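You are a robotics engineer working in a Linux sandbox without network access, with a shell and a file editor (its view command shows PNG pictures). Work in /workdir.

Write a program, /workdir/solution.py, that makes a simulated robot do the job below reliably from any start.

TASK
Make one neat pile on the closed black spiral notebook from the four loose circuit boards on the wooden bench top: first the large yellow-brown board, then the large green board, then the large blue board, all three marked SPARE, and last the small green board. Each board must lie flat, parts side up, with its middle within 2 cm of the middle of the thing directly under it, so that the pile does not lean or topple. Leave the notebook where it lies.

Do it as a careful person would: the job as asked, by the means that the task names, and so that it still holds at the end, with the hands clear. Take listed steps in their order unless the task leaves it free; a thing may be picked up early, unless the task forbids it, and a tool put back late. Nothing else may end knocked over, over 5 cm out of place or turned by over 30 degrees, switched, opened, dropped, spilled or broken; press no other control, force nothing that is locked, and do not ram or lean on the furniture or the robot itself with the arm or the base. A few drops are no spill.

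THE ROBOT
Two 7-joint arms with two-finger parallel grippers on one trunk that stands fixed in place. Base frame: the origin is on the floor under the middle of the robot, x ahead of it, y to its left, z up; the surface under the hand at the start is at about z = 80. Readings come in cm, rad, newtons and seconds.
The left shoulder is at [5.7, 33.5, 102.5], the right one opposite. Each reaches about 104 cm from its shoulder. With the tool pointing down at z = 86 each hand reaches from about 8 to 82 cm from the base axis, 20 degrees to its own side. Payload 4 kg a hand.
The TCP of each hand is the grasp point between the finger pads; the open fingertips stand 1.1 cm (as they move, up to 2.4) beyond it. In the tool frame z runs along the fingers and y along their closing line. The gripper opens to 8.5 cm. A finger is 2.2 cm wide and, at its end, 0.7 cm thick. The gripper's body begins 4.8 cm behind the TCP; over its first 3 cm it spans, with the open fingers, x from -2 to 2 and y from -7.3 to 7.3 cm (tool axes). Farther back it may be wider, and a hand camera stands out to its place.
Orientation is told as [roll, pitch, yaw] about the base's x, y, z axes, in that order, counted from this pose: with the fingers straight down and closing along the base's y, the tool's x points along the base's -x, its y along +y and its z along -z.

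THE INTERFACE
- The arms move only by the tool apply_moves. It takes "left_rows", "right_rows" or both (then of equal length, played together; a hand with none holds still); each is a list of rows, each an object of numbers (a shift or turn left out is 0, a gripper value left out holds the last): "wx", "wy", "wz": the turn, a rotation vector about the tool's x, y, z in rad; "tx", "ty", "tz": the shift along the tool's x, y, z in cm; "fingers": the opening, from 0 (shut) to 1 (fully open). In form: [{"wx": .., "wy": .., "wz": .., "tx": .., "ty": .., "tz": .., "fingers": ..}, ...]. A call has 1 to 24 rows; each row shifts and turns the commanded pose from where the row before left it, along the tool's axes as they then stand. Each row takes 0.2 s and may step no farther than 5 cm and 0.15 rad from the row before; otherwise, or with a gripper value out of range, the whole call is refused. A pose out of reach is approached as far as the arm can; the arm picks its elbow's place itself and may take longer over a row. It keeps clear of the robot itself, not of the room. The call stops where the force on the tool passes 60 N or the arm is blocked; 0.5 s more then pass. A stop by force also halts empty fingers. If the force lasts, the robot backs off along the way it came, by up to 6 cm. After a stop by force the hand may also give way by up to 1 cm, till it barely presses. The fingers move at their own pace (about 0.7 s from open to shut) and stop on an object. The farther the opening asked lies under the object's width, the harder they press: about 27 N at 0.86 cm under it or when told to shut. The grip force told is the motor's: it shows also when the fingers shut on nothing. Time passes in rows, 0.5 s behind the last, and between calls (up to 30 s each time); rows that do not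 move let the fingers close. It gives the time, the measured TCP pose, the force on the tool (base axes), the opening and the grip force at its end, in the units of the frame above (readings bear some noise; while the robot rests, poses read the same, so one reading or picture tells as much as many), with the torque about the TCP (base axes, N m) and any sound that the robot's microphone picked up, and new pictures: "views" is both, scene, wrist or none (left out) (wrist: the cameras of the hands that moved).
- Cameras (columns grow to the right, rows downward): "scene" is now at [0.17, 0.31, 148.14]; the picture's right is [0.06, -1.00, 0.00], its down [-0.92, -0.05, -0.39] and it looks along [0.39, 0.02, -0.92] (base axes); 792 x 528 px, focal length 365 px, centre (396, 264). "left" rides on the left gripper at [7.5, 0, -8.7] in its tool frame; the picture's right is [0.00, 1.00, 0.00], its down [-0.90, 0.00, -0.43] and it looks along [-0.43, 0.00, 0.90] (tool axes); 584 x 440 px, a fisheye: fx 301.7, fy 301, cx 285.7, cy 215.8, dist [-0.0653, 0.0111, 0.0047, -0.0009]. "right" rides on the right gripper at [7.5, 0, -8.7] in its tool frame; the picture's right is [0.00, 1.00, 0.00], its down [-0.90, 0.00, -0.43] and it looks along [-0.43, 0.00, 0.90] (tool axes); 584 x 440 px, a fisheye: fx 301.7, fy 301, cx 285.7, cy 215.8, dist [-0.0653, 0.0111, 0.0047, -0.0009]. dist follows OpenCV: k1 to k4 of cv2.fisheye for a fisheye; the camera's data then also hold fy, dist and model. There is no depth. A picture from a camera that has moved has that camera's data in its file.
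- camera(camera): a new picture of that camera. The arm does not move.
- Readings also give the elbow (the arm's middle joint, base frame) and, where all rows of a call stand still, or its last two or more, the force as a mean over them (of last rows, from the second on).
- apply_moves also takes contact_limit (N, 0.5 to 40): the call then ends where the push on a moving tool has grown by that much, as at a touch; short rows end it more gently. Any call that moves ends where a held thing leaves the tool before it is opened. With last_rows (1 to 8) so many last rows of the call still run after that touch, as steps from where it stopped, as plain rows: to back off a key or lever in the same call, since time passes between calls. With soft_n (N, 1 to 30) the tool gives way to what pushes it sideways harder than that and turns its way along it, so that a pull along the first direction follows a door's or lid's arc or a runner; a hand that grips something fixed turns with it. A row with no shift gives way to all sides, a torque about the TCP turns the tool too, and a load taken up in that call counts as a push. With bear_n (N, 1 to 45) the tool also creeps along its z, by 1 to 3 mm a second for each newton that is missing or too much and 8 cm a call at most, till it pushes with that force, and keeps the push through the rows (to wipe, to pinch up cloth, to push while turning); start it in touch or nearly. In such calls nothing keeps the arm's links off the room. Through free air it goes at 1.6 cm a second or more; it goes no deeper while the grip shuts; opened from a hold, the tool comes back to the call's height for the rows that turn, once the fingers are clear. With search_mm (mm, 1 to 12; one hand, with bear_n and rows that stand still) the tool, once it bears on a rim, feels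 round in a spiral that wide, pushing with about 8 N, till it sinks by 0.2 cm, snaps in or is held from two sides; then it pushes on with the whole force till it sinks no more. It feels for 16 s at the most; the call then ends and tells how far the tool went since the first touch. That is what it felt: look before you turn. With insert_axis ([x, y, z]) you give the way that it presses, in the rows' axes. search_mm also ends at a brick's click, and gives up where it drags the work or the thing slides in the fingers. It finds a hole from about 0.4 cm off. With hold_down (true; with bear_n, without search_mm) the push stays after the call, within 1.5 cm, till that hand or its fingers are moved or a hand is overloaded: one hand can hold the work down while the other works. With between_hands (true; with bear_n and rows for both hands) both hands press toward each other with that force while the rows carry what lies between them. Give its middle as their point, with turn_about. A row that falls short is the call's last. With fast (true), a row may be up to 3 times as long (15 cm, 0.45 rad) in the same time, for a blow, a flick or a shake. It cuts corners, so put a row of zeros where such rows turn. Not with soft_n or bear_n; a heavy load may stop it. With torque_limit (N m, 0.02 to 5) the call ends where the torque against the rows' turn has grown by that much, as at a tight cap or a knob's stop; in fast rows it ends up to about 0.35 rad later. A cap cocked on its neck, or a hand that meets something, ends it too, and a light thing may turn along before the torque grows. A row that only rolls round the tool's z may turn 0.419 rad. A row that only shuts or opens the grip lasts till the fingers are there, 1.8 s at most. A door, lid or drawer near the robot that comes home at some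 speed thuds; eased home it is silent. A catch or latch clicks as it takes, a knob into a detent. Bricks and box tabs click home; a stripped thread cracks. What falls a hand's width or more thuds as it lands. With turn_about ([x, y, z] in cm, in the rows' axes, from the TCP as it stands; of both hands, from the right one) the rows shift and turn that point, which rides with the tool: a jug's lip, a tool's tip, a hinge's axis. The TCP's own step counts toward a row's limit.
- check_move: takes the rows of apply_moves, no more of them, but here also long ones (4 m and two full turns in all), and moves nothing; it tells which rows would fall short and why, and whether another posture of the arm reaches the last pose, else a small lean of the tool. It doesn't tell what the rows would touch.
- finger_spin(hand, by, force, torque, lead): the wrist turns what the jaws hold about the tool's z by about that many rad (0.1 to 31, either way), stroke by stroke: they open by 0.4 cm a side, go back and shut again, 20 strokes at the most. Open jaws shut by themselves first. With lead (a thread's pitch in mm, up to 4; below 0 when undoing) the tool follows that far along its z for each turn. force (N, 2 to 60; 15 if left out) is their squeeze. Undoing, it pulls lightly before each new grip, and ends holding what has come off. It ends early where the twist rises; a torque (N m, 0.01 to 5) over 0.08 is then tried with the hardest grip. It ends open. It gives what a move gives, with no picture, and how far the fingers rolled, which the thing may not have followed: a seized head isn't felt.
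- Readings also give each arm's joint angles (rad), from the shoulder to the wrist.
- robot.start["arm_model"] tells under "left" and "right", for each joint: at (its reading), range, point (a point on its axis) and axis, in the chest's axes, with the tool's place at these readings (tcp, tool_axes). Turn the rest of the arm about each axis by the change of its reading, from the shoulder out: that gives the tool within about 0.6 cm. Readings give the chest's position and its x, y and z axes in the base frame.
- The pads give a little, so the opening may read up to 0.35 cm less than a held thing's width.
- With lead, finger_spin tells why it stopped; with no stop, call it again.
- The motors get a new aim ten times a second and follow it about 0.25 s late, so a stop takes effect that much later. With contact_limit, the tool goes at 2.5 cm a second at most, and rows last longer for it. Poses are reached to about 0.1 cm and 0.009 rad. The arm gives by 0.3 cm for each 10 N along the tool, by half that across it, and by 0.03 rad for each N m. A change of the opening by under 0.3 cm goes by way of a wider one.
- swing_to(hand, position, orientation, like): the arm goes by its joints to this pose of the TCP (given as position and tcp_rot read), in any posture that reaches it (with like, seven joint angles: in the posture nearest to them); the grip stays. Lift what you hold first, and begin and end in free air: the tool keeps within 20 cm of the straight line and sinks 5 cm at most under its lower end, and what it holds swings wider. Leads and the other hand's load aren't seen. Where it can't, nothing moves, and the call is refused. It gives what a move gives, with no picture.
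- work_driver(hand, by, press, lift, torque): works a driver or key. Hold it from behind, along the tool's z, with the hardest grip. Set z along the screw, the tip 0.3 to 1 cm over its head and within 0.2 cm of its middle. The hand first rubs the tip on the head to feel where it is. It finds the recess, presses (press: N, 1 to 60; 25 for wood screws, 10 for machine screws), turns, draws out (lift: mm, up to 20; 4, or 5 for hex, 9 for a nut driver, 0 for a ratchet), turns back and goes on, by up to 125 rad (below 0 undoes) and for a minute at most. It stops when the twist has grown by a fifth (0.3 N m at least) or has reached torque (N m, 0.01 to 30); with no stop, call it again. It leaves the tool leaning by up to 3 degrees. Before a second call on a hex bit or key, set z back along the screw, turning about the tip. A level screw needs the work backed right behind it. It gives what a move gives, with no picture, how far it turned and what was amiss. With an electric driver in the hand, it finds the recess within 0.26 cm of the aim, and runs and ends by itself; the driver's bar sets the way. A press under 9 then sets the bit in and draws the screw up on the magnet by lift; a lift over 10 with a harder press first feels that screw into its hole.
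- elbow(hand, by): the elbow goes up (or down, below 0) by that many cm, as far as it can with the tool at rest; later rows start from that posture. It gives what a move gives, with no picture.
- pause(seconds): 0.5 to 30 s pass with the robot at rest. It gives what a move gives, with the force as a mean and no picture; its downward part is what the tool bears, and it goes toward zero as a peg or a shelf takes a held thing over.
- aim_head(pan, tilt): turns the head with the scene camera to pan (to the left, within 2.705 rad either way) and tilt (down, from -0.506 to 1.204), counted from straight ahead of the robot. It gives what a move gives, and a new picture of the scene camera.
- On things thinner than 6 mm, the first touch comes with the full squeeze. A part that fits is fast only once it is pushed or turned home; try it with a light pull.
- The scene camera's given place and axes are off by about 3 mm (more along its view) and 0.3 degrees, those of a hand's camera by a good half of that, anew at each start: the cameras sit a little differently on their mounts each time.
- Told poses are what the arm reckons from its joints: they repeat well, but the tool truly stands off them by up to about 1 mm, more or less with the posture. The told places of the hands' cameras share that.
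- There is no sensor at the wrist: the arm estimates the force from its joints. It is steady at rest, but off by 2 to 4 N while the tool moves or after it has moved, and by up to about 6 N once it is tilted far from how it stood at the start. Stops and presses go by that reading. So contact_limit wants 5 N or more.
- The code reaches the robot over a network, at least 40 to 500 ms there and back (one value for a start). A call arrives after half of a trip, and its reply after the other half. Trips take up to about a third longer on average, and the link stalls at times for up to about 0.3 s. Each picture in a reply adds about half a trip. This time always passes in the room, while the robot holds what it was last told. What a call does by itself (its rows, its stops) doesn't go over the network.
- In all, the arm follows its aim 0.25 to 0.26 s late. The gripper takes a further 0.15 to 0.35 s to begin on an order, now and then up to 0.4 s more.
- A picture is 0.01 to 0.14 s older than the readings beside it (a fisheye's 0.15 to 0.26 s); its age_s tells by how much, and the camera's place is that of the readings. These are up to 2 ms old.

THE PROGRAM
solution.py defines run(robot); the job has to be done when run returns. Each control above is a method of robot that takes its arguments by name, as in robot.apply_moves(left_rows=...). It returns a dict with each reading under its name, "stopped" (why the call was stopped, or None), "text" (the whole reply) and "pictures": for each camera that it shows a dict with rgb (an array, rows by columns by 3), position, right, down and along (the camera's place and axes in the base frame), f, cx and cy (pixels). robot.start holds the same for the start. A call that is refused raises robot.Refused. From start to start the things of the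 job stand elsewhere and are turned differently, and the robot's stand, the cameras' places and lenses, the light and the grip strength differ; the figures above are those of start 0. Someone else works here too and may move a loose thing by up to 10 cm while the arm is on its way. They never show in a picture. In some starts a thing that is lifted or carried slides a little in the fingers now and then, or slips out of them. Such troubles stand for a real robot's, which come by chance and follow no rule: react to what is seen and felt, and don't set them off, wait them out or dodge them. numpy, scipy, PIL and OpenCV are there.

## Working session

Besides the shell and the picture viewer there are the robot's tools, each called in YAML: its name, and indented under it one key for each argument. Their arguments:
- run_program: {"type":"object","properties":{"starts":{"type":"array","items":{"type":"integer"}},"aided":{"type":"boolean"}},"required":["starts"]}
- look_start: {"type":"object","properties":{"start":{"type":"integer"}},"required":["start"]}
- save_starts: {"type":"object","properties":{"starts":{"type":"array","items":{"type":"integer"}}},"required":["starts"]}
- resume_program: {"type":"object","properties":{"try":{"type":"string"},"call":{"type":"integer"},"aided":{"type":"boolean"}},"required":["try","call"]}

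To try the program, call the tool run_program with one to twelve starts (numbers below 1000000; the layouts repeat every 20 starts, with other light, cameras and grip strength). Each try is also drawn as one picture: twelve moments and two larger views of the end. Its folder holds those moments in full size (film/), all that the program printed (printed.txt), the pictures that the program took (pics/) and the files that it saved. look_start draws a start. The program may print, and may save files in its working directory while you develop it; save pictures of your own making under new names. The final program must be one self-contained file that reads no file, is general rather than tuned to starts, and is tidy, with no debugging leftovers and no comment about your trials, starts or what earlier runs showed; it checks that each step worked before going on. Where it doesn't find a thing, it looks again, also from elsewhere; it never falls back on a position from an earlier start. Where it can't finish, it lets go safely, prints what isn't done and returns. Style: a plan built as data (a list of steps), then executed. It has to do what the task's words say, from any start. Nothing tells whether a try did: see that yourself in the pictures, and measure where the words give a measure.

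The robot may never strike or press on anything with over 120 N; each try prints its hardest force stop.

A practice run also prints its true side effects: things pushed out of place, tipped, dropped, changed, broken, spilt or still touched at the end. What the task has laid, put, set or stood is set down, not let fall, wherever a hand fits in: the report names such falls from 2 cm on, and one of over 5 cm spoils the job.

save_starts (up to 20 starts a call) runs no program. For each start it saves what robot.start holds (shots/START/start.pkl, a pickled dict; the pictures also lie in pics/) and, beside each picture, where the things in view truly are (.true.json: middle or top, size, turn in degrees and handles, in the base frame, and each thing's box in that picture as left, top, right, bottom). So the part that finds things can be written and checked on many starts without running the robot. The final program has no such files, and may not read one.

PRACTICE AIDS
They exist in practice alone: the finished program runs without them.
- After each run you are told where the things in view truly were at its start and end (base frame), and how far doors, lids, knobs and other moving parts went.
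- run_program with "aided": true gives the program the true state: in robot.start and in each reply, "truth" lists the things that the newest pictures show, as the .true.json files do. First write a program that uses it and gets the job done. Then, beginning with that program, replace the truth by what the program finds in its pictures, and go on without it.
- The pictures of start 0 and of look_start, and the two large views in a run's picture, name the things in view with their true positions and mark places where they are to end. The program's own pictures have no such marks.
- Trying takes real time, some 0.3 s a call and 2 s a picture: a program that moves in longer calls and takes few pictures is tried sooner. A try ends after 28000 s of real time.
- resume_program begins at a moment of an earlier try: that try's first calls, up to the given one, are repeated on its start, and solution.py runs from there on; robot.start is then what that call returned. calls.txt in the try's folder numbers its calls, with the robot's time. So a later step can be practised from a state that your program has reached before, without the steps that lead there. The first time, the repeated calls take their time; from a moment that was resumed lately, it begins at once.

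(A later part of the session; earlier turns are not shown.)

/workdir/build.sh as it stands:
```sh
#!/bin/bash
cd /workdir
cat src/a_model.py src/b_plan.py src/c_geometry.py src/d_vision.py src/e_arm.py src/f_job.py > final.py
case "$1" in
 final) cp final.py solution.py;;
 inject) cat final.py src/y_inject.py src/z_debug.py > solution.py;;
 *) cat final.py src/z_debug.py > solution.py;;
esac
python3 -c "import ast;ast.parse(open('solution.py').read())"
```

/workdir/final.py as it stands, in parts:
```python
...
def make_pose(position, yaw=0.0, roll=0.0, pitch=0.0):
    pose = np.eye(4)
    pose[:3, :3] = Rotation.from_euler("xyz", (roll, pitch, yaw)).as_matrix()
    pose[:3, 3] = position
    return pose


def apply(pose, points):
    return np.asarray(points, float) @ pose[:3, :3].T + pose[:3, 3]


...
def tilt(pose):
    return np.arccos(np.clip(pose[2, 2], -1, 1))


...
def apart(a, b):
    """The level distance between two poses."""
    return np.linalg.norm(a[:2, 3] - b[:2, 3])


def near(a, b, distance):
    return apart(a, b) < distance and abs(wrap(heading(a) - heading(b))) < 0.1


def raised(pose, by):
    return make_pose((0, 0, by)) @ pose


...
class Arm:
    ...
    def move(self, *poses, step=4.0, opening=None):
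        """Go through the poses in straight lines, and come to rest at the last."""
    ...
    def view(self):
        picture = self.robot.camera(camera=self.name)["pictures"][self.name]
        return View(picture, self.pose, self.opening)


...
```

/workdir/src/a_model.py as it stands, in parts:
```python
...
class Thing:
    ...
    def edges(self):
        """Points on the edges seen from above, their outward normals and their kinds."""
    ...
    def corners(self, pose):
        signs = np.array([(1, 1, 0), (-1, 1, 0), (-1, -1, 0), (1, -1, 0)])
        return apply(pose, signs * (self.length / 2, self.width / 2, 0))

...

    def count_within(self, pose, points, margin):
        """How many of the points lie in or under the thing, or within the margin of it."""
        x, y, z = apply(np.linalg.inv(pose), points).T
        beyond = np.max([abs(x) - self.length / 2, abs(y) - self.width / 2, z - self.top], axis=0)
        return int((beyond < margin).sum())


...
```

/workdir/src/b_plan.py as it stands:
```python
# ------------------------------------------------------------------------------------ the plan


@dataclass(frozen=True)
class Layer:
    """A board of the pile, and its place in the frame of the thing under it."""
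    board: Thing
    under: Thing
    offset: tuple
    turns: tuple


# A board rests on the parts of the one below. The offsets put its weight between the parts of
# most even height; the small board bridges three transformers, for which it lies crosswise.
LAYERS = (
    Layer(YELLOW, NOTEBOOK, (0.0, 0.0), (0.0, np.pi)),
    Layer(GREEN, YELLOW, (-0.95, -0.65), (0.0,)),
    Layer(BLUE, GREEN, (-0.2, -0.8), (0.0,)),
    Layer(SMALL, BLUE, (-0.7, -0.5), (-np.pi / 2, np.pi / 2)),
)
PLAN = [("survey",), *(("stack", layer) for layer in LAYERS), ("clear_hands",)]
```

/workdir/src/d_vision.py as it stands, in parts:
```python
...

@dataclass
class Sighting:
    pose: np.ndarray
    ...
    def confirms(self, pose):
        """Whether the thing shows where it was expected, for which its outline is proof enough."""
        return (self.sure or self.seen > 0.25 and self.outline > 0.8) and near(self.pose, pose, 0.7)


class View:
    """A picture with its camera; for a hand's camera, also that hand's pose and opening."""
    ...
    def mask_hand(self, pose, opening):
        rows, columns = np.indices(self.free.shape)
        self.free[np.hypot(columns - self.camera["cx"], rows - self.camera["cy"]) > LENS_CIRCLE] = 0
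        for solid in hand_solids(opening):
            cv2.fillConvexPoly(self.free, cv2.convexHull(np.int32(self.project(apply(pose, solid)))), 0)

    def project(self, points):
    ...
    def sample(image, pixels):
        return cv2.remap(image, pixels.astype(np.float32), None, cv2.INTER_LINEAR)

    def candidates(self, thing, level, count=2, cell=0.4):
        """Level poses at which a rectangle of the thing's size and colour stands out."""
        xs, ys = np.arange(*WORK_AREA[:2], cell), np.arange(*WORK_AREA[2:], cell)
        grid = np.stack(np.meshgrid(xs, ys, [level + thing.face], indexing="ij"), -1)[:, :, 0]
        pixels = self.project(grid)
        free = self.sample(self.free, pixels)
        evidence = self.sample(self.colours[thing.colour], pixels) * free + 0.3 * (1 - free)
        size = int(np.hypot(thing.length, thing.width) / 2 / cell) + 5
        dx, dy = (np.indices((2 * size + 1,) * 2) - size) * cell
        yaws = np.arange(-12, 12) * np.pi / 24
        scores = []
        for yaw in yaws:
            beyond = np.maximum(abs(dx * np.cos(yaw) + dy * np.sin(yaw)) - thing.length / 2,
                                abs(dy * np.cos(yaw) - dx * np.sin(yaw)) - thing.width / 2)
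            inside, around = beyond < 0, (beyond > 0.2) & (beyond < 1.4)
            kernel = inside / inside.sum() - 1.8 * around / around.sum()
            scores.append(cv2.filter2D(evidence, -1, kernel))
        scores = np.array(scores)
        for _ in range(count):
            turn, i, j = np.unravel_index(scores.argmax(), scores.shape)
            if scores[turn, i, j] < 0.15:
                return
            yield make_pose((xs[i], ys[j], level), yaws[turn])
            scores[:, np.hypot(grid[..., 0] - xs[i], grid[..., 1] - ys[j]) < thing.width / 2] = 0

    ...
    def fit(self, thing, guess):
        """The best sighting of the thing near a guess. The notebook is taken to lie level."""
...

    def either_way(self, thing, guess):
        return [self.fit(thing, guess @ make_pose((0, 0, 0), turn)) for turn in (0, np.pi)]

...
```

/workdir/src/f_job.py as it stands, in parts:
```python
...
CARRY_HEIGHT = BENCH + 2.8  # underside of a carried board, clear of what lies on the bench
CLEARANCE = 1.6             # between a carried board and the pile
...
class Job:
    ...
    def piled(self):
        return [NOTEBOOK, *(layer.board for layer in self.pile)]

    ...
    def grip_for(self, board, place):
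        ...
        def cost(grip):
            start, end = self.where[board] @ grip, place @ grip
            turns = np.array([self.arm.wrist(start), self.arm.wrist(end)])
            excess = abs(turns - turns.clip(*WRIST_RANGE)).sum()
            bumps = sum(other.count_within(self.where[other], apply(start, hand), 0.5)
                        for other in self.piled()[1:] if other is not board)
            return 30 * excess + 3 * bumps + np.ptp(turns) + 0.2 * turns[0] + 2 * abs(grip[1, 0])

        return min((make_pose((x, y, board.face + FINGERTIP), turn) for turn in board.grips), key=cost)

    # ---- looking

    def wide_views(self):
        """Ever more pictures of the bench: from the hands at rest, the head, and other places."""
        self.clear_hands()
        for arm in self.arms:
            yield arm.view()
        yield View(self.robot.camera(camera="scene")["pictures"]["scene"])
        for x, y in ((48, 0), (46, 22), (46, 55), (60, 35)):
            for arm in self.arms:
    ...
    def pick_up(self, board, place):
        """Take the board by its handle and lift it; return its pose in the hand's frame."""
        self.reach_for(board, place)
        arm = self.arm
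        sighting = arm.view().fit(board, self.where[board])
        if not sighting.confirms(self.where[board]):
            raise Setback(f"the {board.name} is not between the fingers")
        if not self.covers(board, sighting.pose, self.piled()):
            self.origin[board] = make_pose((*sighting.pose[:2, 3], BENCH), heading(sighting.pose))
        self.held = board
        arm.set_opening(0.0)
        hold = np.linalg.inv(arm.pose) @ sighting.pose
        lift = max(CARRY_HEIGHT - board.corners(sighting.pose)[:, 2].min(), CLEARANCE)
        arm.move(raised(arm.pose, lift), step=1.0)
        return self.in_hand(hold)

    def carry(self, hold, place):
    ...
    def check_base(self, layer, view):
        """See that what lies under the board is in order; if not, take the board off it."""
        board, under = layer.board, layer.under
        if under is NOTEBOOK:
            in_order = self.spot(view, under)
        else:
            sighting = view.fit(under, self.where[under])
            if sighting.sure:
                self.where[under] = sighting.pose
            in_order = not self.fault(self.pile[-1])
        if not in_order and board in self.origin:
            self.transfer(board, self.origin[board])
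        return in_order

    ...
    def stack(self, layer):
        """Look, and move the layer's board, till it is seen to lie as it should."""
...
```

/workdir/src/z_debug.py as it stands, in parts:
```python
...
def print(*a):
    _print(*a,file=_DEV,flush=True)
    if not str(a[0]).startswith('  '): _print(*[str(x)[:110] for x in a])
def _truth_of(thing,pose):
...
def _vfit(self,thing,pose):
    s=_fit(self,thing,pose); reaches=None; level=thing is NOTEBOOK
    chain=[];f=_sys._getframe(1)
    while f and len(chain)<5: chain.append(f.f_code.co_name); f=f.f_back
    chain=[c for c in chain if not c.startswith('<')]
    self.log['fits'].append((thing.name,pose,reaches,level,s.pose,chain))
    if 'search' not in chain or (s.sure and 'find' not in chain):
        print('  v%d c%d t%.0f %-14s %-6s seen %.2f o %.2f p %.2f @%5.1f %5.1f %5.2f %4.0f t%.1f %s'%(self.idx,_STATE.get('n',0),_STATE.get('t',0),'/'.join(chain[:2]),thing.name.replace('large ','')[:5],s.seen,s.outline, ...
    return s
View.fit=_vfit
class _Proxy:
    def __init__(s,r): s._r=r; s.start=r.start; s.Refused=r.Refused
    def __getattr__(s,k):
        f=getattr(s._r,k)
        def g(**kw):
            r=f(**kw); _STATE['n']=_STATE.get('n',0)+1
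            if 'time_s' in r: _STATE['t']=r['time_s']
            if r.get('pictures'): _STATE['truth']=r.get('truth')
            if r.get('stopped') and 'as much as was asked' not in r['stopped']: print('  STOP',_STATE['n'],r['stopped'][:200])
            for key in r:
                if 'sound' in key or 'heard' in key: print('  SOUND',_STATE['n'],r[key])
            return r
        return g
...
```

View /workdir/pics/b.png

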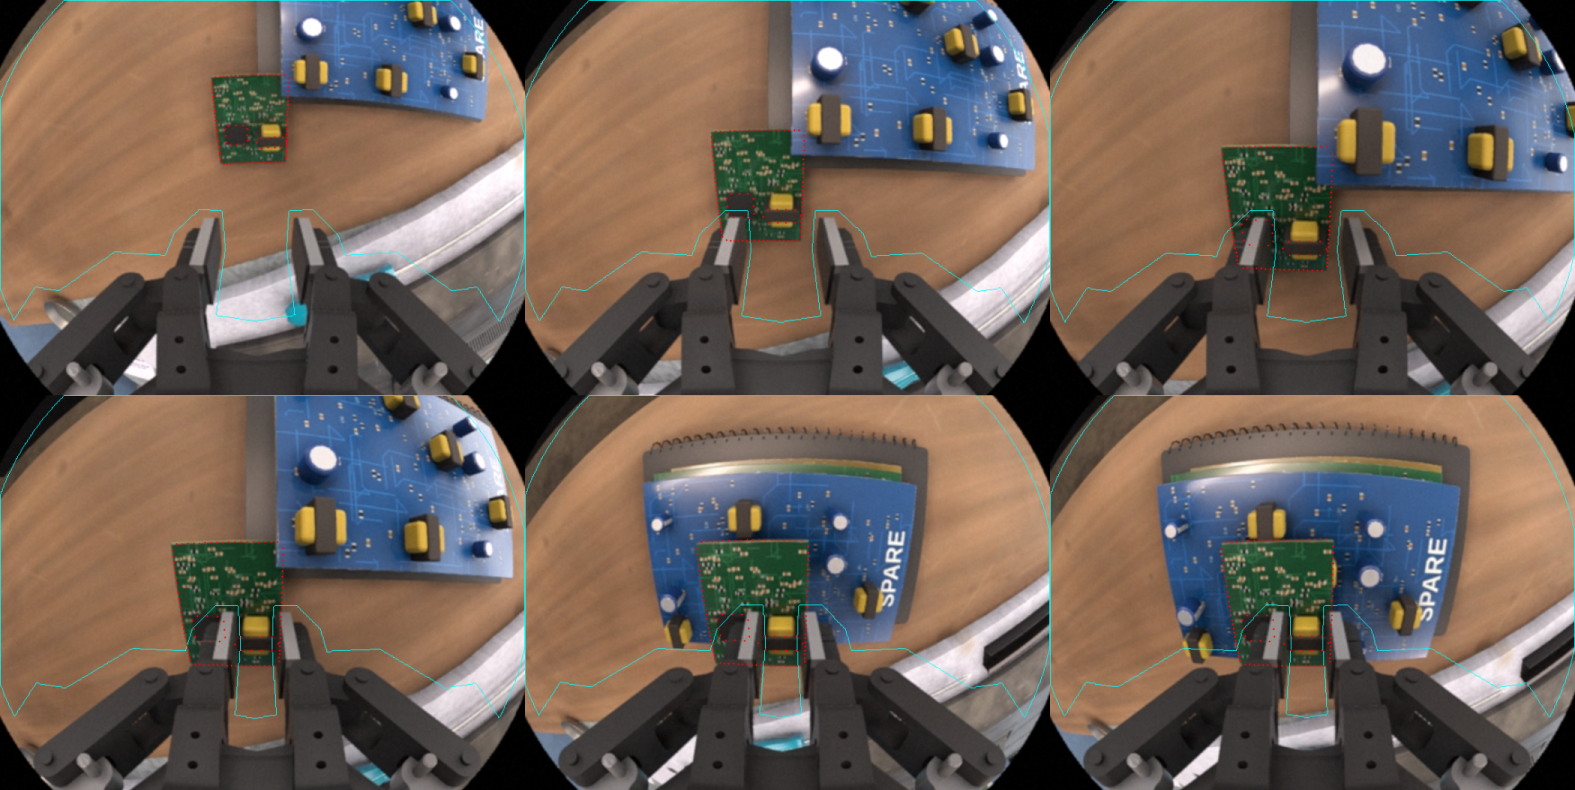

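```bash
cd /workdir && python3 - <<'EOF'
def sub(path, old, new):
    s=open(path).read(); assert s.count(old)==1,(path,old,s.count(old)); open(path,'w').write(s.replace(old,new))
A='src/a_model.py'; V='src/d_vision.py'; J='src/f_job.py'
sub(A,'''    def count_within(self, pose, points, margin):
        """How many of the points lie in or under the thing, or within the margin of it."""
        x, y, z = apply(np.linalg.inv(pose), points).T
        beyond = np.max([abs(x) - self.length / 2, abs(y) - self.width / 2, z - self.top], axis=0)
        return int((beyond < margin).sum())
''','''    def count_under(self, pose, points, height, margin=0.6):
        """How many of the points lie below that height of the thing and within its outline."""
        x, y, z = apply(np.linalg.inv(pose), points).T
        beyond = np.maximum(abs(x) - self.length / 2, abs(y) - self.width / 2)
        return int(((beyond < margin) & (z < height)).sum())
''')
sub(J,'''            bumps = sum(other.count_within(self.where[other], apply(start, hand), 0.5)
                        for other in self.piled()[1:] if other is not board)
''','''            bumps = sum(other.count_under(self.where[other], apply(start, hand), other.top + 0.5)
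                        for other in self.piled()[1:])
''')
sub(J,'''    # ---- looking
''','''    def way_out(self, board):
        """The step that draws the board out from under the rim of the pile, if it lies there."""
        pose = self.where[board]
        for other in self.piled()[1:]:
            if other.count_under(self.where[other], apply(pose, board.edges[0]), 0.0):
                away = (pose - self.where[other])[:2, 3]
                return make_pose((*(3.0 * away / np.linalg.norm(away)), 0.4))
        return np.eye(4)

    # ---- looking
''')
sub(J,'''        hold = np.linalg.inv(arm.pose) @ sighting.pose
        lift = max(CARRY_HEIGHT - board.corners(sighting.pose)[:, 2].min(), CLEARANCE)
        arm.move(raised(arm.pose, lift), step=1.0)
''','''        hold = np.linalg.inv(arm.pose) @ sighting.pose
        free = self.way_out(board) @ arm.pose
        lift = max(CARRY_HEIGHT - board.corners(free @ hold)[:, 2].min(), CLEARANCE)
        arm.move(free, raised(free, lift), step=1.0)
''')
sub(J,'''            sighting = view.fit(under, self.where[under])
            if sighting.sure:
                self.where[under] = sighting.pose
            in_order''','''            sighting = view.fit(under, self.where[under])
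            self.where[under] = sighting.pose if sighting.sure else view.fit_rim(
                under, self.where[under], board, self.where[board])
            in_order''')
sub(V,'''    def either_way(self''','''    def fit_rim(self, thing, guess, cover, cover_pose, cell=0.1):
        """The pose of a covered board, shifted to fit what shows of its colour round the cover."""
        counts = [int(size / 2 / cell) for size in (thing.length, thing.width)]
        grid = plane(*(np.arange(-n - 40, n + 41) * cell for n in counts), thing.face)
        hidden = np.vstack([apply(cover_pose, cover.edges[0]), cover.corners(cover_pose)])
        evidence = (2 * self.colours[thing.colour] - sum(self.colours.values())) * self.free
        self.blank(evidence, hidden)
        evidence = self.sample(evidence, self.project(apply(guess, grid)))
        shifts = np.hypot(grid[..., 0], grid[..., 1])
        scores = cv2.blur(evidence, (2 * counts[1] + 1, 2 * counts[0] + 1)) - 0.004 * shifts
        best = np.where(shifts < 3.5, scores, -np.inf).argmax()
        return guess @ make_pose((*grid.reshape(-1, 3)[best, :2], 0))

    def either_way(self''')
sub(V,'''            cv2.fillConvexPoly(self.free, cv2.convexHull(np.int32(self.project(apply(pose, solid)))), 0)
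''','''            self.blank(self.free, apply(pose, solid))

    def blank(self, image, points):
        """Clear the part of the image that a solid with these corners hides."""
        cv2.fillConvexPoly(image, cv2.convexHull(np.int32(self.project(points).round())), 0)
''')
sub(V,'''        grid = np.stack(np.meshgrid(xs, ys, [level + thing.face], indexing="ij"), -1)[:, :, 0]
''','''        grid = plane(xs, ys, level + thing.face)
''')
sub(V,'''@dataclass
class Sighting:''','''def plane(xs, ys, z):
    return np.stack(np.meshgrid(xs, ys, [z], indexing="ij"), -1)[:, :, 0]


@dataclass
class Sighting:''')
D='src/z_debug.py'
sub(D,'''class _Proxy:''','''_rim=View.fit_rim
def _vrim(self,thing,guess,*a):
    p=_rim(self,thing,guess,*a); print('  rim %s shift %.2f %s'%(thing.name[:11],apart(p,guess),_truth_of(thing,p) or '')); return p
View.fit_rim=_vrim
class _Proxy:''')
sub(D,"while f and len(chain)<5: chain.append(f.f_code.co_name); f=f.f_back\n    chain=[c for c in chain if not c.startswith('<')]","while f and len(chain)<8: chain.append(f.f_code.co_name); f=f.f_back\n    chain=[c for c in chain if not c.startswith('<') and c!='either_way']")
sub(D,"if 'search' not in chain or (s.sure and 'find' not in chain):","if ('search' not in chain and 'spot' not in chain) or (s.sure and 'find' not in chain):")
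EOF
./build.sh inject; python3 ev1.py 009 010 011 012 2>&1 | tail -40
```

```text
('large blue ', 'close', 1) 139 xy 0.17/0.39 z 0.17/0.41 tilt 0.3/1.0 o 0.93/0.86 p 0.85/0.76
('large blue ', 'spot/insp', 1) 96 xy 0.17/0.47 z 0.19/0.47 tilt 0.3/0.9 o 0.98/0.92 p 0.90/0.78
('large blue ', 'spot/reac', 1) 31 xy 0.16/0.40 z 0.19/0.41 tilt 0.2/0.7 o 0.95/0.89 p 0.85/0.77
('large green', 'close', 1) 138 xy 0.16/0.39 z 0.15/0.41 tilt 0.3/1.3 o 0.98/0.90 p 0.93/0.76
('large green', 'spot/insp', 1) 87 xy 0.18/0.42 z 0.23/0.48 tilt 0.4/1.1 o 0.99/0.75 p 0.95/0.84
('large green', 'spot/reac', 1) 35 xy 0.16/0.34 z 0.23/0.39 tilt 0.3/0.7 o 0.98/0.95 p 0.93/0.86
('large yello', 'close', 1) 128 xy 0.15/1.01 z 0.17/0.40 tilt 0.3/1.4 o 0.98/0.67 p 0.89/0.43
('large yello', 'spot/insp', 1) 86 xy 0.17/0.42 z 0.15/0.41 tilt 0.3/0.7 o 1.00/0.99 p 1.00/0.96
('large yello', 'spot/reac', 1) 28 xy 0.16/0.32 z 0.17/0.39 tilt 0.3/0.6 o 0.98/0.95 p 0.93/0.84
('notebook', 'spot/insp', 1) 27 xy 0.29/0.69 z 0.02/0.03 tilt 0.0/0.0 o 0.95/0.76 p 0.76/0.60
('small green', 'close', 1) 148 xy 0.16/1.33 z 0.14/0.39 tilt 0.8/7.6 o 0.98/0.64 p 0.79/0.23
('small green', 'spot/insp', 1) 62 xy 0.15/0.42 z 0.12/0.35 tilt 0.7/2.4 o 0.99/0.92 p 0.82/0.64
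('small green', 'spot/reac', 1) 46 xy 0.17/0.59 z 0.12/0.85 tilt 1.1/22.3 o 0.98/0.68 p 0.74/0.36
28 bad 43.62089228630066
010_start7 v3 notebook spot p0 o0.97 p0.77 sure1 [-0.59  0.17  0.02] 0.0
010_start7 v3 notebook spot p1 o0.97 p0.77 sure1 [-0.59  0.17  0.03] 0.0
010_start7 v9 large yello in_hand p1 o0.67 p0.43 sure0 [-0.23  0.98  0.18] 0.3
010_start8 v3 notebook spot p1 o0.97 p0.77 sure1 [-0.66  0.21  0.02] 0.0
012_start1 v46 small green spot p0 o0.67 p0.53 sure1 [0.56 0.15 0.86] 22.4
012_start1 v46 small green spot p1 o0.68 p0.55 sure1 [0.57 0.14 0.85] 22.3
012_start1 v55 small green spot p0 o0.91 p0.55 sure1 [-0.02 -0.13 -0.12] 3.8
012_start1 v55 small green spot p1 o0.91 p0.55 sure1 [-0.02 -0.13 -0.12] 3.8
012_start1 v56 small green pick_up p0 o0.97 p0.41 sure0 [-0.29 -0.42 -0.35] 7.5
012_start1 v56 small green pick_up p1 o0.97 p0.41 sure0 [-0.29 -0.42 -0.35] 7.6
012_start1 v59 small green spot p0 o0.90 p0.45 sure1 [-0.17 -0.22 -0.26] 6.6
012_start1 v59 small green spot p1 o0.90 p0.45 sure1 [-0.17 -0.22 -0.27] 6.6
012_start1 v60 small green pick_up p0 o0.97 p0.50 sure1 [-0.15 -0.2  -0.31] 4.0
012_start1 v60 small green pick_up p1 o0.71 p0.23 sure0 [ 0.96 -0.93 -0.12] 5.5
012_start1 v63 small green spot p0 o0.90 p0.50 sure1 [-0.11 -0.21 -0.24] 5.6
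012_start1 v63 small green spot p1 o0.90 p0.50 sure1 [-0.11 -0.2  -0.23] 5.6
012_start1 v64 small green pick_up p0 o0.97 p0.55 sure1 [-0.16 -0.23 -0.37] 3.9
012_start1 v64 small green pick_up p1 o0.97 p0.55 sure1 [-0.17 -0.24 -0.39] 3.7
012_start2 v73 small green in_hand p0 o1.00 p0.80 sure1 [-0.02  0.13  0.28] 3.8
012_start2 v73 small green in_hand p1 o1.00 p0.80 sure1 [-0.02  0.13  0.28] 3.8
012_start3 v68 small green spot p0 o1.00 p0.36 sure0 [0.1  0.11 0.14] -0.9
012_start3 v68 small green spot p1 o1.00 p0.36 sure0 [0.1  0.11 0.14] -0.8
012_start3 v69 small green spot p1 o0.93 p0.59 sure1 [ 0.27 -0.25 -0.69] -6.4
012_start3 v76 small green pick_up p1 o0.64 p0.43 sure0 [-0.22  1.04  0.06] 1.0
012_start6 v51 small green spot p0 o0.98 p0.59 sure1 [-0.05 -0.43 -0.28] 3.7
```

```bash
cd /workdir && grep -E " v4[4-9] | v50 " runs/012_start1/dev.txt | cut -c1-160; python3 show.py 012_start1 45 46 47 56
```

```text
  v44 c134 t209 spot/inspect   small  seen 1.00 o 0.99 p 0.86 @ 38.4 -45.1 79.98    0 t2.2 err  0.16  0.07 -0.04 yaw  0.0 tilt 2.2/0
  v45 c136 t211 spot/reach_for small  seen 0.77 o 0.00 p 0.00 @ 38.4 -45.1 79.98    0 t2.2 err  1.76  4.97 -0.04 yaw -8.0 tilt 2.2/0
  v45 c136 t211 search/spot    small  seen 0.55 o 0.81 p 0.65 @ 37.3 -49.4 79.38   97 t1.7 err  0.59  0.72 -0.64 yaw 88.9 tilt 1.7/0
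  v46 c139 t217 spot/reach_for small  seen 0.72 o 0.65 p 0.52 @ 37.7 -50.6 79.28   93 t17.6 err  1.13 -0.76 -0.78 yaw 85.3 tilt 17.6/0
  v46 c139 t217 search/spot    small  seen 0.58 o 1.00 p 0.46 @ 36.8 -50.0 80.17    7 t0.6 err  0.06  0.07  0.15 yaw -1.0 tilt 0.6/0
  v47 c142 t222 spot/reach_for small  seen 0.77 o 0.98 p 0.68 @ 36.8 -50.0 80.11    8 t1.3 err  0.06  0.13  0.09 yaw -0.3 tilt 1.3/0
  v48 c147 t229 pick_up/transfer small  seen 0.73 o 0.97 p 0.77 @ 36.8 -50.0 80.11    8 t0.7 err  0.08  0.12  0.09 yaw -0.3 tilt 0.7/0
  v49 c150 t232 in_hand/_inh   small  seen 0.50 o 1.00 p 0.80 @ 36.8 -49.9 82.88    8 t1.0 err  0.01  0.12  0.06 yaw -0.1 tilt 1.0/0
  v50 c152 t236 in_hand/_inh   small  seen 0.49 o 1.00 p 0.80 @ 43.3 -18.0 82.89    8 t0.4 err -0.01  0.13  0.07 yaw  0.2 tilt 0.4/1
```

View /workdir/pics/b.png

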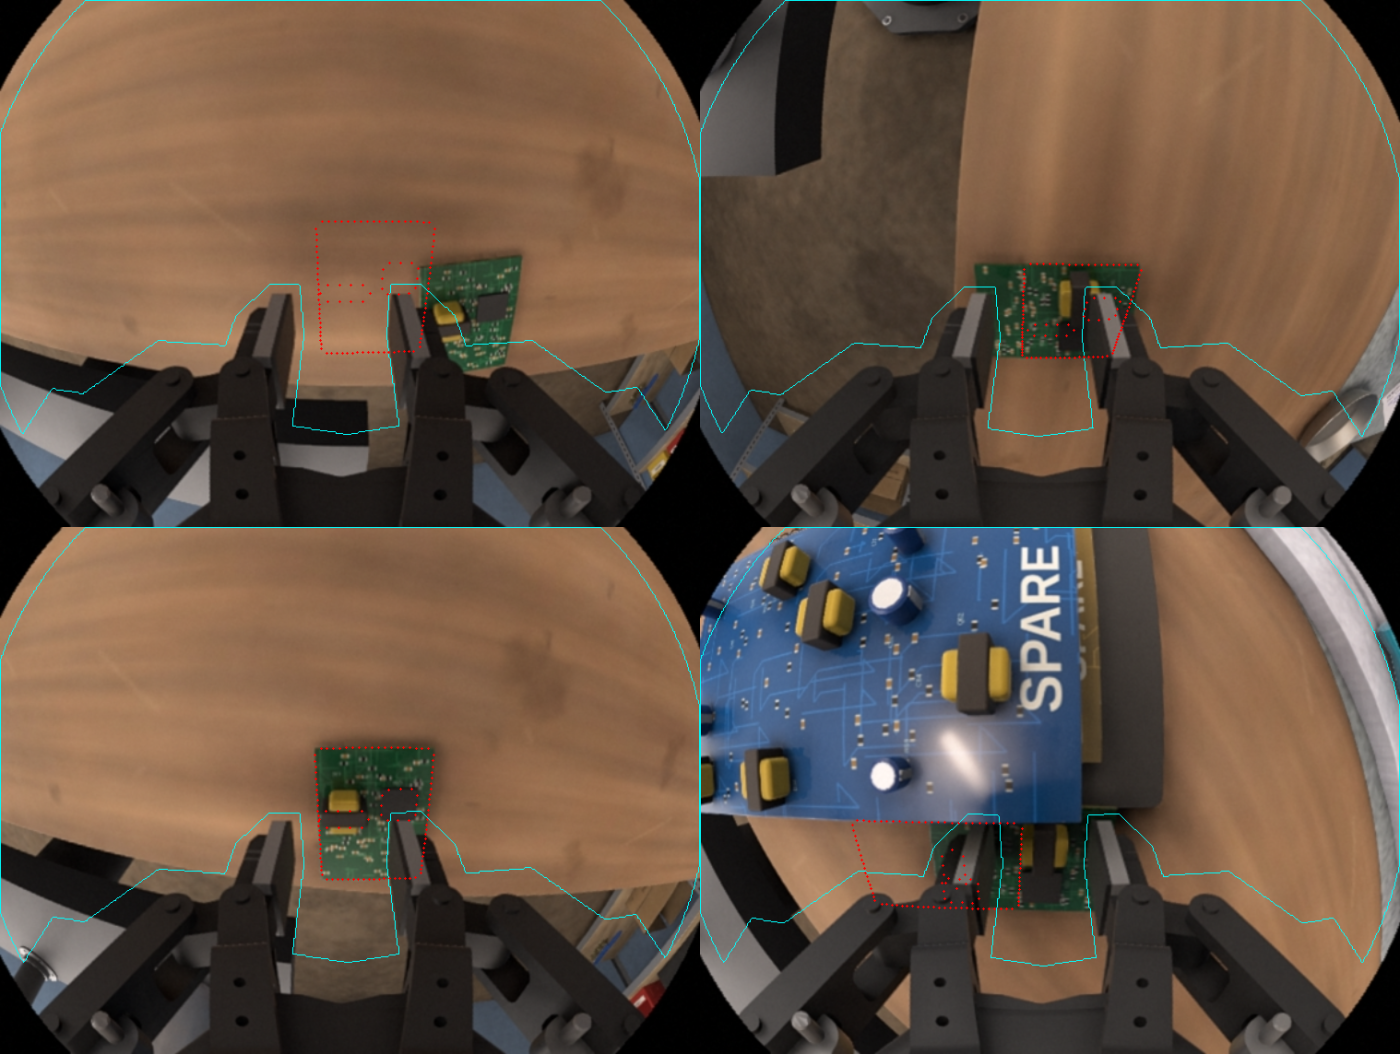

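```bash
cd /workdir && python3 - <<'EOF'
def sub(path, old, new):
    s=open(path).read(); assert s.count(old)==1,(path,old,s.count(old)); open(path,'w').write(s.replace(old,new))
V='src/d_vision.py'
sub(V,'''        return (self.sure or self.seen > 0.25 and self.outline > 0.8) and near(self.pose, pose, 0.7)
''','''        shows = self.sure or (self.seen > 0.25 and self.outline > 0.8)
        return shows and near(self.pose, pose, 0.7) and tilt(np.linalg.inv(pose) @ self.pose) < 0.17
''')
EOF
./build.sh inject
cat > sumr.sh <<'EOF'
#!/bin/bash
for d in $(ls -d /workdir/runs/$1_* | sort -V); do echo "== $(basename $d)"; grep -E "INJECT|Setback|STOP|SOUND|END|Not done|rim" $d/dev.txt | grep -v "injected drop" | cut -c1-${2:-130}; done
EOF
chmod +x sumr.sh
```

```text
(no output)
```

run_program:
  starts: [1,2,3,24,25,28,29,32]
  aided: true

```text
start 1: the program ran to its end; ended at 333 s after 206 calls; force stops 0; side effects: none; picture: runs/013_start1/film.png
truly, at the start (base frame, cm): spare circuit board middle [46.0, -24.0, 80.9], turned 90.0 degrees; notebook middle [46.1, -2.7, 80.6], turned -125.0 degrees; spare circuit board middle [44.9, 20.9, 80.9], turned 90.0 degrees; spare circuit board middle [42.3, 38.0, 80.9], turned 90.0 degrees; scrap circuit board middle [38.3, -45.2, 80.8], turned 90.0 degrees; wall mount rail middle [66.8, 19.0, 82.8], turned 92.0 degrees; long screwdriver middle [67.8, -10.4, 83.2], turned 91.0 degrees; aa battery middle [48.5, 63.0, 80.7], turned 100.0 degrees; spares drawer middle [46.7, -12.7, 66.3], slid to 0.0 (shut 0.0, open 28.0); tool drawer middle [46.7, 49.7, 66.3], slid to -0.0 (shut 0.0, open 28.0); clear fuse middle [55.0, 65.5, 80.3], turned 115.0 degrees; mains lead plug middle [38.4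, 65.1, 84.2], turned 90.0 degrees; aa battery middle [66.0, 66.5, 80.7], turned 165.0 degrees; plastic bag middle [83.9, 54.9, 80.4]
truly, at the end (base frame, cm): spare circuit board middle [46.1, -2.9, 82.2], turned 55.0 degrees; notebook middle [46.1, -2.7, 80.6], turned -125.0 degrees; spare circuit board middle [45.1, -2.9, 83.9], turned 56.0 degrees; spare circuit board middle [44.5, -3.3, 85.6], turned 55.0 degrees; scrap circuit board middle [43.6, -3.3, 87.2], turned 145.0 degrees; wall mount rail middle [66.8, 19.0, 82.8], turned 92.0 degrees; long screwdriver middle [67.8, -10.4, 83.2], turned 91.0 degrees; aa battery middle [48.5, 63.0, 80.7], turned 100.0 degrees; mains lead plug middle [38.4, 65.1, 84.2], turned 90.0 degrees; screw dish middle [63.5, -59.6, 81.0], turned 90.0 degrees; clear fuse middle [55.0, 65.5, 80.3], turned 115.0 degrees; tool drawer middle [46.7, 49.7, 66.3], slid to -0.0 (shut 0.0, open 28.0); aa battery middle [66.0, 66.5, 80.7], turned 165.0 degrees
truly, parts that move: spares drawer slides from 0 (shut) to 280 (open) mm: 0 at the start, 0 to 0 on the way, 0 at the end; tool drawer slides from 0 (shut) to 280 (open) mm: -0 at the start, -0 to -0 on the way, -0 at the end; test socket switch turns from -12 (shut) to 12 (open) degrees: -12 at the start, -12 to -12 on the way, -12 at the end
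Setback: the large green board has left the jaws
INJECT large green board 0.65 row 5 of 13 opening 0.00
Setback: injected drop
Setback: stopped in row 8 (left hand): the held thing left the tool; the commanded pose is now the measured on
INJECT large blue board 0.5 row 5 of 14 opening 0.00
Setback: injected drop
The four boards are piled on the notebook.
END 0.20 t0 z82.2 | 1.00 t2 z83.9 | 0.72 t1 z85.6 | 0.90 t1 z87.2

start 2: the program ran to its end; ended at 264 s after 163 calls; force stops 0; side effects: none; picture: runs/013_start2/film.png
truly, at the start (base frame, cm): spare circuit board middle [42.9, -30.8, 80.9], turned 90.0 degrees; notebook middle [46.8, 1.9, 80.6], turned -23.0 degrees; spare circuit board middle [48.7, 25.2, 80.9], turned 90.0 degrees; spare circuit board middle [49.3, 62.7, 80.9], turned 90.0 degrees; scrap circuit board middle [41.0, -42.2, 80.8], turned 90.0 degrees; wall mount rail middle [66.8, 29.0, 82.8], turned 92.0 degrees; long screwdriver middle [67.8, -0.4, 83.2], turned 91.0 degrees; spares drawer middle [46.7, -2.7, 66.3], slid to 0.0 (shut 0.0, open 28.0)
truly, at the end (base frame, cm): spare circuit board middle [47.0, 1.7, 82.2], turned 157.0 degrees; notebook middle [46.8, 1.9, 80.6], turned -23.0 degrees; spare circuit board middle [47.2, 0.5, 83.9], turned 157.0 degrees; spare circuit board middle [47.9, 0.0, 85.6], turned 157.0 degrees; scrap circuit board middle [48.1, -0.8, 87.2], turned 67.0 degrees; wall mount rail middle [66.8, 29.0, 82.8], turned 92.0 degrees; screw dish middle [63.5, -49.6, 81.0], turned 90.0 degrees; long screwdriver middle [67.8, -0.4, 83.2], turned 91.0 degrees; repair slip middle [79.0, -48.5, 80.1], its own corners [[81.1, -54.6, 80.0], [85.4, -48.4, 80.0], [76.8, -42.4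, 80.0], [72.6, -48.6, 80.0]], 100% lying open; mount bolt middle [84.5, -32.5, 82.4], turned 70.0 degrees
truly, parts that move: spares drawer slides from 0 (shut) to 280 (open) mm: 0 at the start, 0 to 0 on the way, 0 at the end; tool drawer slides from 0 (shut) to 280 (open) mm: -0 at the start, -0 to -0 on the way, -0 at the end; test socket switch turns from -12 (shut) to 12 (open) degrees: -12 at the start, -12 to -12 on the way, -12 at the end
INJECT large blue board 0.65 row 7 of 19 opening 0.00
Setback: injected drop
INJECT small green board 0.5 row 4 of 11 opening 0.00
Setback: injected drop
The four boards are piled on the notebook.
END 0.28 t0 z82.2 | 1.22 t2 z83.9 | 0.86 t1 z85.6 | 0.82 t1 z87.2

start 3: the program ran to its end; ended at 358 s after 191 calls; force stops 0; side effects: none; picture: runs/013_start3/film.png
truly, at the start (base frame, cm): spare circuit board middle [46.6, -22.4, 80.9], turned 90.0 degrees; notebook middle [44.4, 1.8, 80.6], turned -149.0 degrees; spare circuit board middle [39.0, 23.0, 80.9], turned 90.0 degrees; spare circuit board middle [58.8, 55.6, 80.9], turned 90.0 degrees; scrap circuit board middle [43.1, -32.2, 80.8], turned 90.0 degrees; long screwdriver middle [67.8, -5.4, 83.2], turned 91.0 degrees; wall mount rail middle [66.8, 24.0, 82.8], turned 92.0 degrees; spares drawer middle [46.7, -7.7, 66.3], slid to 0.0 (shut 0.0, open 28.0); aa battery middle [48.5, 68.0, 80.7], turned 100.0 degrees; tool drawer middle [46.6, 54.7, 66.3], slid to -0.0 (shut 0.0, open 28.0); mains lead plug middle [38.4, 70.1, 84.2], turned 90.0 degrees; clear fuse middle [55.0, 70.5, 80.3], turned 115.0 degrees; mount bolt middle [84.5, -37.5, 82.4], turned 70.0 degrees
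truly, at the end (base frame, cm): spare circuit board middle [44.2, 1.6, 82.2], turned 31.0 degrees; notebook middle [44.4, 1.8, 80.6], turned -149.0 degrees; spare circuit board middle [43.1, 1.9, 83.9], turned 31.0 degrees; spare circuit board middle [42.2, 1.5, 85.6], turned 31.0 degrees; scrap circuit board middle [41.7, 1.8, 87.2], turned 121.0 degrees; wall mount rail middle [66.8, 24.0, 82.8], turned 92.0 degrees; screw dish middle [63.5, -54.6, 81.0], turned 90.0 degrees; long screwdriver middle [67.8, -5.4, 83.2], turned 91.0 degrees; aa battery middle [48.5, 68.0, 80.7], turned 100.0 degrees; mains lead plug middle [38.4, 70.1, 84.2], turned 90.0 degrees; mount bolt middle [84.5, -37.5, 82.4], turned 70.0 degrees; clear fuse middle [55.0, 70.5, 80.3], turned 115.0 degrees
truly, parts that move: spares drawer slides from 0 (shut) to 280 (open) mm: 0 at the start, 0 to 0 on the way, 0 at the end; tool drawer slides from 0 (shut) to 280 (open) mm: -0 at the start, -0 to -0 on the way, -0 at the end; test socket switch turns from -12 (shut) to 12 (open) degrees: -12 at the start, -12 to -12 on the way, -12 at the end
INJECT large green board 0.5 row 4 of 16 opening 0.00
Setback: injected drop
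Setback: the small green board has left the jaws
INJECT small green board 0.35 row 4 of 13 opening 0.00
Setback: injected drop
The four boards are piled on the notebook.
END 0.28 t0 z82.2 | 1.14 t2 z83.9 | 0.98 t1 z85.6 | 0.58 t1 z87.2

start 24: the program ran to its end; ended at 240 s after 172 calls; force stops 0; side effects: none; picture: runs/013_start24/film.png
truly, at the start (base frame, cm): spare circuit board middle [47.5, -20.8, 80.9], turned 90.0 degrees; notebook middle [46.0, -5.0, 80.6], turned 90.0 degrees; spare circuit board middle [40.7, 10.4, 80.9], turned 90.0 degrees; spare circuit board middle [46.9, 24.5, 80.9], turned 90.0 degrees; scrap circuit board middle [39.1, -48.9, 80.8], turned 90.0 degrees; long screwdriver middle [67.8, -10.4, 83.2], turned 91.0 degrees; spares drawer middle [46.7, -12.7, 66.3], slid to 0.0 (shut 0.0, open 28.0); wall mount rail middle [66.8, 19.0, 82.8], turned 92.0 degrees; screw dish middle [63.5, -59.6, 81.0], turned 90.0 degrees
truly, at the end (base frame, cm): spare circuit board middle [46.0, -4.9, 82.2], turned 90.0 degrees; notebook middle [46.0, -5.0, 80.6], turned 90.0 degrees; spare circuit board middle [44.9, -5.4, 83.9], turned 90.0 degrees; spare circuit board middle [44.7, -6.2, 85.6], turned 90.0 degrees; scrap circuit board middle [43.9, -6.7, 87.2], turned 179.0 degrees; wall mount rail middle [66.8, 19.0, 82.8], turned 92.0 degrees; long screwdriver middle [67.8, -10.4, 83.2], turned 91.0 degrees; aa battery middle [48.5, 63.0, 80.7], turned 100.0 degrees; mains lead plug middle [38.4, 65.1, 84.2], turned 90.0 degrees; screw dish middle [63.5, -59.6, 81.0], turned 90.0 degrees; tool drawer middle [46.6, 49.7, 66.3], slid to -0.0 (shut 0.0, open 28.0); aa battery middle [66.0, 66.5, 80.7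], turned 165.0 degrees
truly, parts that move: spares drawer slides from 0 (shut) to 280 (open) mm: 0 at the start, 0 to 0 on the way, 0 at the end; tool drawer slides from 0 (shut) to 280 (open) mm: -0 at the start, -0 to -0 on the way, -0 at the end
Setback: the large yellow-brown board has left the jaws
INJECT large green board 1.0 row 6 of 8 opening 0.00
Setback: injected drop
INJECT large blue board 0.0 row 2 of 9 opening 0.00
Setback: injected drop
The four boards are piled on the notebook.
END 0.10 t0 z82.2 | 1.21 t2 z83.9 | 0.82 t1 z85.6 | 0.94 t1 z87.2

start 25: the program ran to its end; ended at 272 s after 164 calls; force stops 0; side effects: none; picture: runs/013_start25/film.png
truly, at the start (base frame, cm): spare circuit board middle [34.2, -39.1, 80.9], turned 90.0 degrees; notebook middle [40.0, 2.4, 80.6], turned 161.0 degrees; spare circuit board middle [36.9, 35.2, 80.9], turned 90.0 degrees; spare circuit board middle [46.9, 57.7, 80.9], turned 90.0 degrees; scrap circuit board middle [49.2, -44.3, 80.8], turned 90.0 degrees; wall mount rail middle [61.8, 24.0, 82.8], turned 92.0 degrees; long screwdriver middle [62.8, -5.4, 83.2], turned 91.0 degrees; spares drawer middle [41.7, -7.7, 66.3], slid to 0.0 (shut 0.0, open 28.0); aa battery middle [43.5, 68.0, 80.7], turned 100.0 degrees; plastic bag middle [78.9, 59.9, 80.4]; clear fuse middle [50.0, 70.5, 80.3], turned 115.0 degrees; aa battery middle [61.0, 71.5, 80.7], turned 165.0 degrees; tool drawer middle [41.6, 54.7, 66.3], slid to -0.0 (shut 0.0, open 28.0); mains lead plug middle [33.4, 70.1, 84.2], turned 90.0 degrees; mains lead connector middle [55.5, 77.0, 80.7], turned -110.0 degrees
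truly, at the end (base frame, cm): spare circuit board middle [40.0, 2.3, 82.2], turned 161.0 degrees; notebook middle [40.0, 2.4, 80.6], turned 161.0 degrees; spare circuit board middle [40.3, 1.2, 83.9], turned 161.0 degrees; spare circuit board middle [40.9, 1.1, 85.6], turned 161.0 degrees; scrap circuit board middle [41.1, 0.2, 87.2], turned 71.0 degrees; wall mount rail middle [61.8, 24.0, 82.8], turned 92.0 degrees; screw dish middle [58.5, -54.6, 81.0], turned 90.0 degrees; long screwdriver middle [62.8, -5.4, 83.2], turned 91.0 degrees; repair slip middle [74.0, -53.5, 80.1], its own corners [[76.2, -59.6, 80.0], [80.5, -53.4, 80.0], [71.9, -47.4, 80.0], [67.6, -53.5, 80.0]], 100% lying open; aa battery middle [43.5, 68.0, 80.7], turned 100.0 degrees; mains lead plug middle [33.4, 70.1, 84.2], turned 90.0 degrees; clear fuse middle [50.0, 70.5, 80.3], turned 115.0 degrees
truly, parts that move: spares drawer slides from 0 (shut) to 280 (open) mm: 0 at the start, 0 to 0 on the way, 0 at the end; tool drawer slides from 0 (shut) to 280 (open) mm: -0 at the start, -0 to -0 on the way, -0 at the end; test socket switch turns from -12 (shut) to 12 (open) degrees: -12 at the start, -12 to -12 on the way, -12 at the end
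INJECT large yellow-brown board 0.5 row 4 of 18 opening 0.00
Setback: injected drop
INJECT large blue board 0.65 row 7 of 19 opening 0.00
Setback: injected drop
The four boards are piled on the notebook.
END 0.10 t0 z82.2 | 1.14 t2 z83.9 | 0.61 t1 z85.6 | 0.92 t1 z87.2

start 28: the program ran to its end; ended at 285 s after 165 calls; force stops 0; side effects: none; picture: runs/013_start28/film.png
truly, at the start (base frame, cm): spare circuit board middle [54.7, -31.7, 80.9], turned 90.0 degrees; notebook middle [48.9, -5.5, 80.6], turned 139.0 degrees; spare circuit board middle [55.0, 14.7, 80.9], turned 90.0 degrees; spare circuit board middle [58.1, 48.7, 80.9], turned 90.0 degrees; scrap circuit board middle [58.1, -52.4, 80.8], turned 90.0 degrees; wall mount rail middle [71.8, 19.0, 82.8], turned 92.0 degrees; long screwdriver middle [72.8, -10.4, 83.2], turned 91.0 degrees; spares drawer middle [51.7, -12.7, 66.3], slid to 0.0 (shut 0.0, open 28.0)
truly, at the end (base frame, cm): spare circuit board middle [48.5, -5.4, 82.2], turned 139.0 degrees; notebook middle [48.9, -5.5, 80.6], turned 139.0 degrees; spare circuit board middle [48.3, -6.6, 83.9], turned 139.0 degrees; spare circuit board middle [48.8, -7.4, 85.6], turned 138.0 degrees; scrap circuit board middle [48.4, -8.1, 87.2], turned 48.0 degrees; mains lead plug middle [43.4, 65.1, 84.2], turned 90.0 degrees; wall mount rail middle [71.8, 19.0, 82.8], turned 92.0 degrees; aa battery middle [53.5, 63.0, 80.7], turned 100.0 degrees; long screwdriver middle [72.8, -10.4, 83.2], turned 91.0 degrees; screw dish middle [68.5, -59.6, 81.0], turned 90.0 degrees; clear fuse middle [60.0, 65.5, 80.3], turned 115.0 degrees; tool drawer middle [51.7, 49.7, 66.3], slid to -0.0 (shut 0.0, open 28.0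); test socket switch middle [42.9, 73.1, 83.7], turned to -12.0 degrees (shut -12.0, open 12.0)
truly, parts that move: spares drawer slides from 0 (shut) to 280 (open) mm: 0 at the start, 0 to 0 on the way, 0 at the end; tool drawer slides from 0 (shut) to 280 (open) mm: -0 at the start, -0 to -0 on the way, -0 at the end; test socket switch turns from -12 (shut) to 12 (open) degrees: -12 at the start, -12 to -12 on the way, -12 at the end
INJECT large blue board 0.0 row 2 of 17 opening 0.00
Setback: injected drop
INJECT small green board 0.8 row 6 of 14 opening 0.00
Setback: injected drop
The four boards are piled on the notebook.
END 0.41 t0 z82.2 | 1.22 t2 z83.9 | 0.94 t1 z85.6 | 0.81 t1 z87.2

start 29: the program ran to its end; ended at 303 s after 179 calls; force stops 0; side effects: none; picture: runs/013_start29/film.png
truly, at the start (base frame, cm): spare circuit board middle [47.6, -26.0, 80.9], turned 90.0 degrees; notebook middle [49.8, -7.7, 80.6], turned -177.0 degrees; spare circuit board middle [50.3, 14.5, 80.9], turned 90.0 degrees; spare circuit board middle [52.4, 46.4, 80.9], turned 90.0 degrees; scrap circuit board middle [42.0, -47.0, 80.8], turned 90.0 degrees; long screwdriver middle [67.8, -10.4, 83.2], turned 91.0 degrees; wall mount rail middle [66.8, 19.0, 82.8], turned 92.0 degrees; spares drawer middle [46.7, -12.7, 66.3], slid to 0.0 (shut 0.0, open 28.0); aa battery middle [48.5, 63.0, 80.7], turned 100.0 degrees; tool drawer middle [46.6, 49.7, 66.3], slid to -0.0 (shut 0.0, open 28.0); mains lead plug middle [38.4, 65.1, 84.2], turned 90.0 degrees; clear fuse middle [55.0, 65.5, 80.3], turned 115.0 degrees
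truly, at the end (base frame, cm): spare circuit board middle [49.5, -7.7, 82.2], turned 3.0 degrees; notebook middle [49.8, -7.7, 80.6], turned -177.0 degrees; spare circuit board middle [49.0, -7.1, 83.9], turned 1.0 degrees; spare circuit board middle [48.3, -6.9, 85.6], turned 1.0 degrees; scrap circuit board middle [47.7, -6.2, 87.1], turned 92.0 degrees; wall mount rail middle [66.8, 19.0, 82.8], turned 92.0 degrees; long screwdriver middle [67.8, -10.4, 83.2], turned 91.0 degrees; aa battery middle [48.5, 63.0, 80.7], turned 100.0 degrees; mains lead plug middle [38.4, 65.1, 84.2], turned 90.0 degrees; screw dish middle [63.5, -59.6, 81.0], turned 90.0 degrees; clear fuse middle [55.0, 65.5, 80.3], turned 115.0 degrees; tool drawer middle [46.6, 49.7, 66.3], slid to -0.0 (shut 0.0, open 28.0); aa battery middle [66.0, 66.5, 80.7], turned 165.0 degrees
truly, parts that move: spares drawer slides from 0 (shut) to 280 (open) mm: 0 at the start, 0 to 0 on the way, 0 at the end; tool drawer slides from 0 (shut) to 280 (open) mm: -0 at the start, -0 to -0 on the way, -0 at the end; test socket switch turns from -12 (shut) to 12 (open) degrees: -12 at the start, -12 to -12 on the way, -12 at the end
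INJECT large blue board 0.2 row 3 of 20 opening 0.00
Setback: injected drop
INJECT small green board 0.2 row 3 of 9 opening 0.00
Setback: injected drop
Setback: the small green board is not between the fingers
The four boards are piled on the notebook.
END 0.30 t0 z82.2 | 0.78 t2 z83.9 | 0.73 t1 z85.6 | 0.92 t1 z87.1

start 32: the program ran to its end; ended at 293 s after 145 calls; force stops 0; side effects: none; picture: runs/013_start32/film.png
truly, at the start (base frame, cm): spare circuit board middle [46.5, -15.9, 80.9], turned 90.0 degrees; notebook middle [41.1, 4.4, 80.6], turned 92.0 degrees; spare circuit board middle [45.3, 31.6, 80.9], turned 90.0 degrees; spare circuit board middle [51.2, 49.5, 80.9], turned 90.0 degrees; scrap circuit board middle [47.4, -32.7, 80.8], turned 90.0 degrees; long screwdriver middle [67.8, -0.4, 83.2], turned 91.0 degrees; wall mount rail middle [66.8, 29.0, 82.8], turned 92.0 degrees; spares drawer middle [46.7, -2.7, 66.3], slid to 0.0 (shut 0.0, open 28.0); aa battery middle [48.5, 73.0, 80.7], turned 100.0 degrees
truly, at the end (base frame, cm): spare circuit board middle [41.0, 4.4, 82.2], turned 92.0 degrees; notebook middle [41.1, 4.4, 80.6], turned 92.0 degrees; spare circuit board middle [40.1, 3.8, 83.9], turned 92.0 degrees; spare circuit board middle [40.0, 3.2, 85.6], turned 90.0 degrees; scrap circuit board middle [39.2, 2.7, 87.2], turned 179.0 degrees; wall mount rail middle [66.8, 29.0, 82.8], turned 92.0 degrees; screw dish middle [63.5, -49.6, 81.0], turned 90.0 degrees; long screwdriver middle [67.8, -0.4, 83.2], turned 91.0 degrees; repair slip middle [79.0, -48.5, 80.1], its own corners [[81.2, -54.6, 80.0], [85.5, -48.4, 80.0], [76.9, -42.4, 80.0], [72.6, -48.5, 80.0]], 100% lying open;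 mount bolt middle [84.5, -32.5, 82.4], turned 70.0 degrees
truly, parts that move: spares drawer slides from 0 (shut) to 280 (open) mm: 0 at the start, 0 to 0 on the way, 0 at the end; tool drawer slides from 0 (shut) to 280 (open) mm: -0 at the start, -0 to -0 on the way, -0 at the end; test socket switch turns from -12 (shut) to 12 (open) degrees: -12 at the start, -12 to -12 on the way, -12 at the end
INJECT large blue board 1.0 row 8 of 10 opening 0.00
Setback: injected drop
INJECT small green board 0.0 row 2 of 19 opening 0.00
Setback: injected drop
The four boards are piled on the notebook.
END 0.10 t0 z82.2 | 1.08 t2 z83.9 | 0.61 t1 z85.6 | 0.94 t1 z87.2
```

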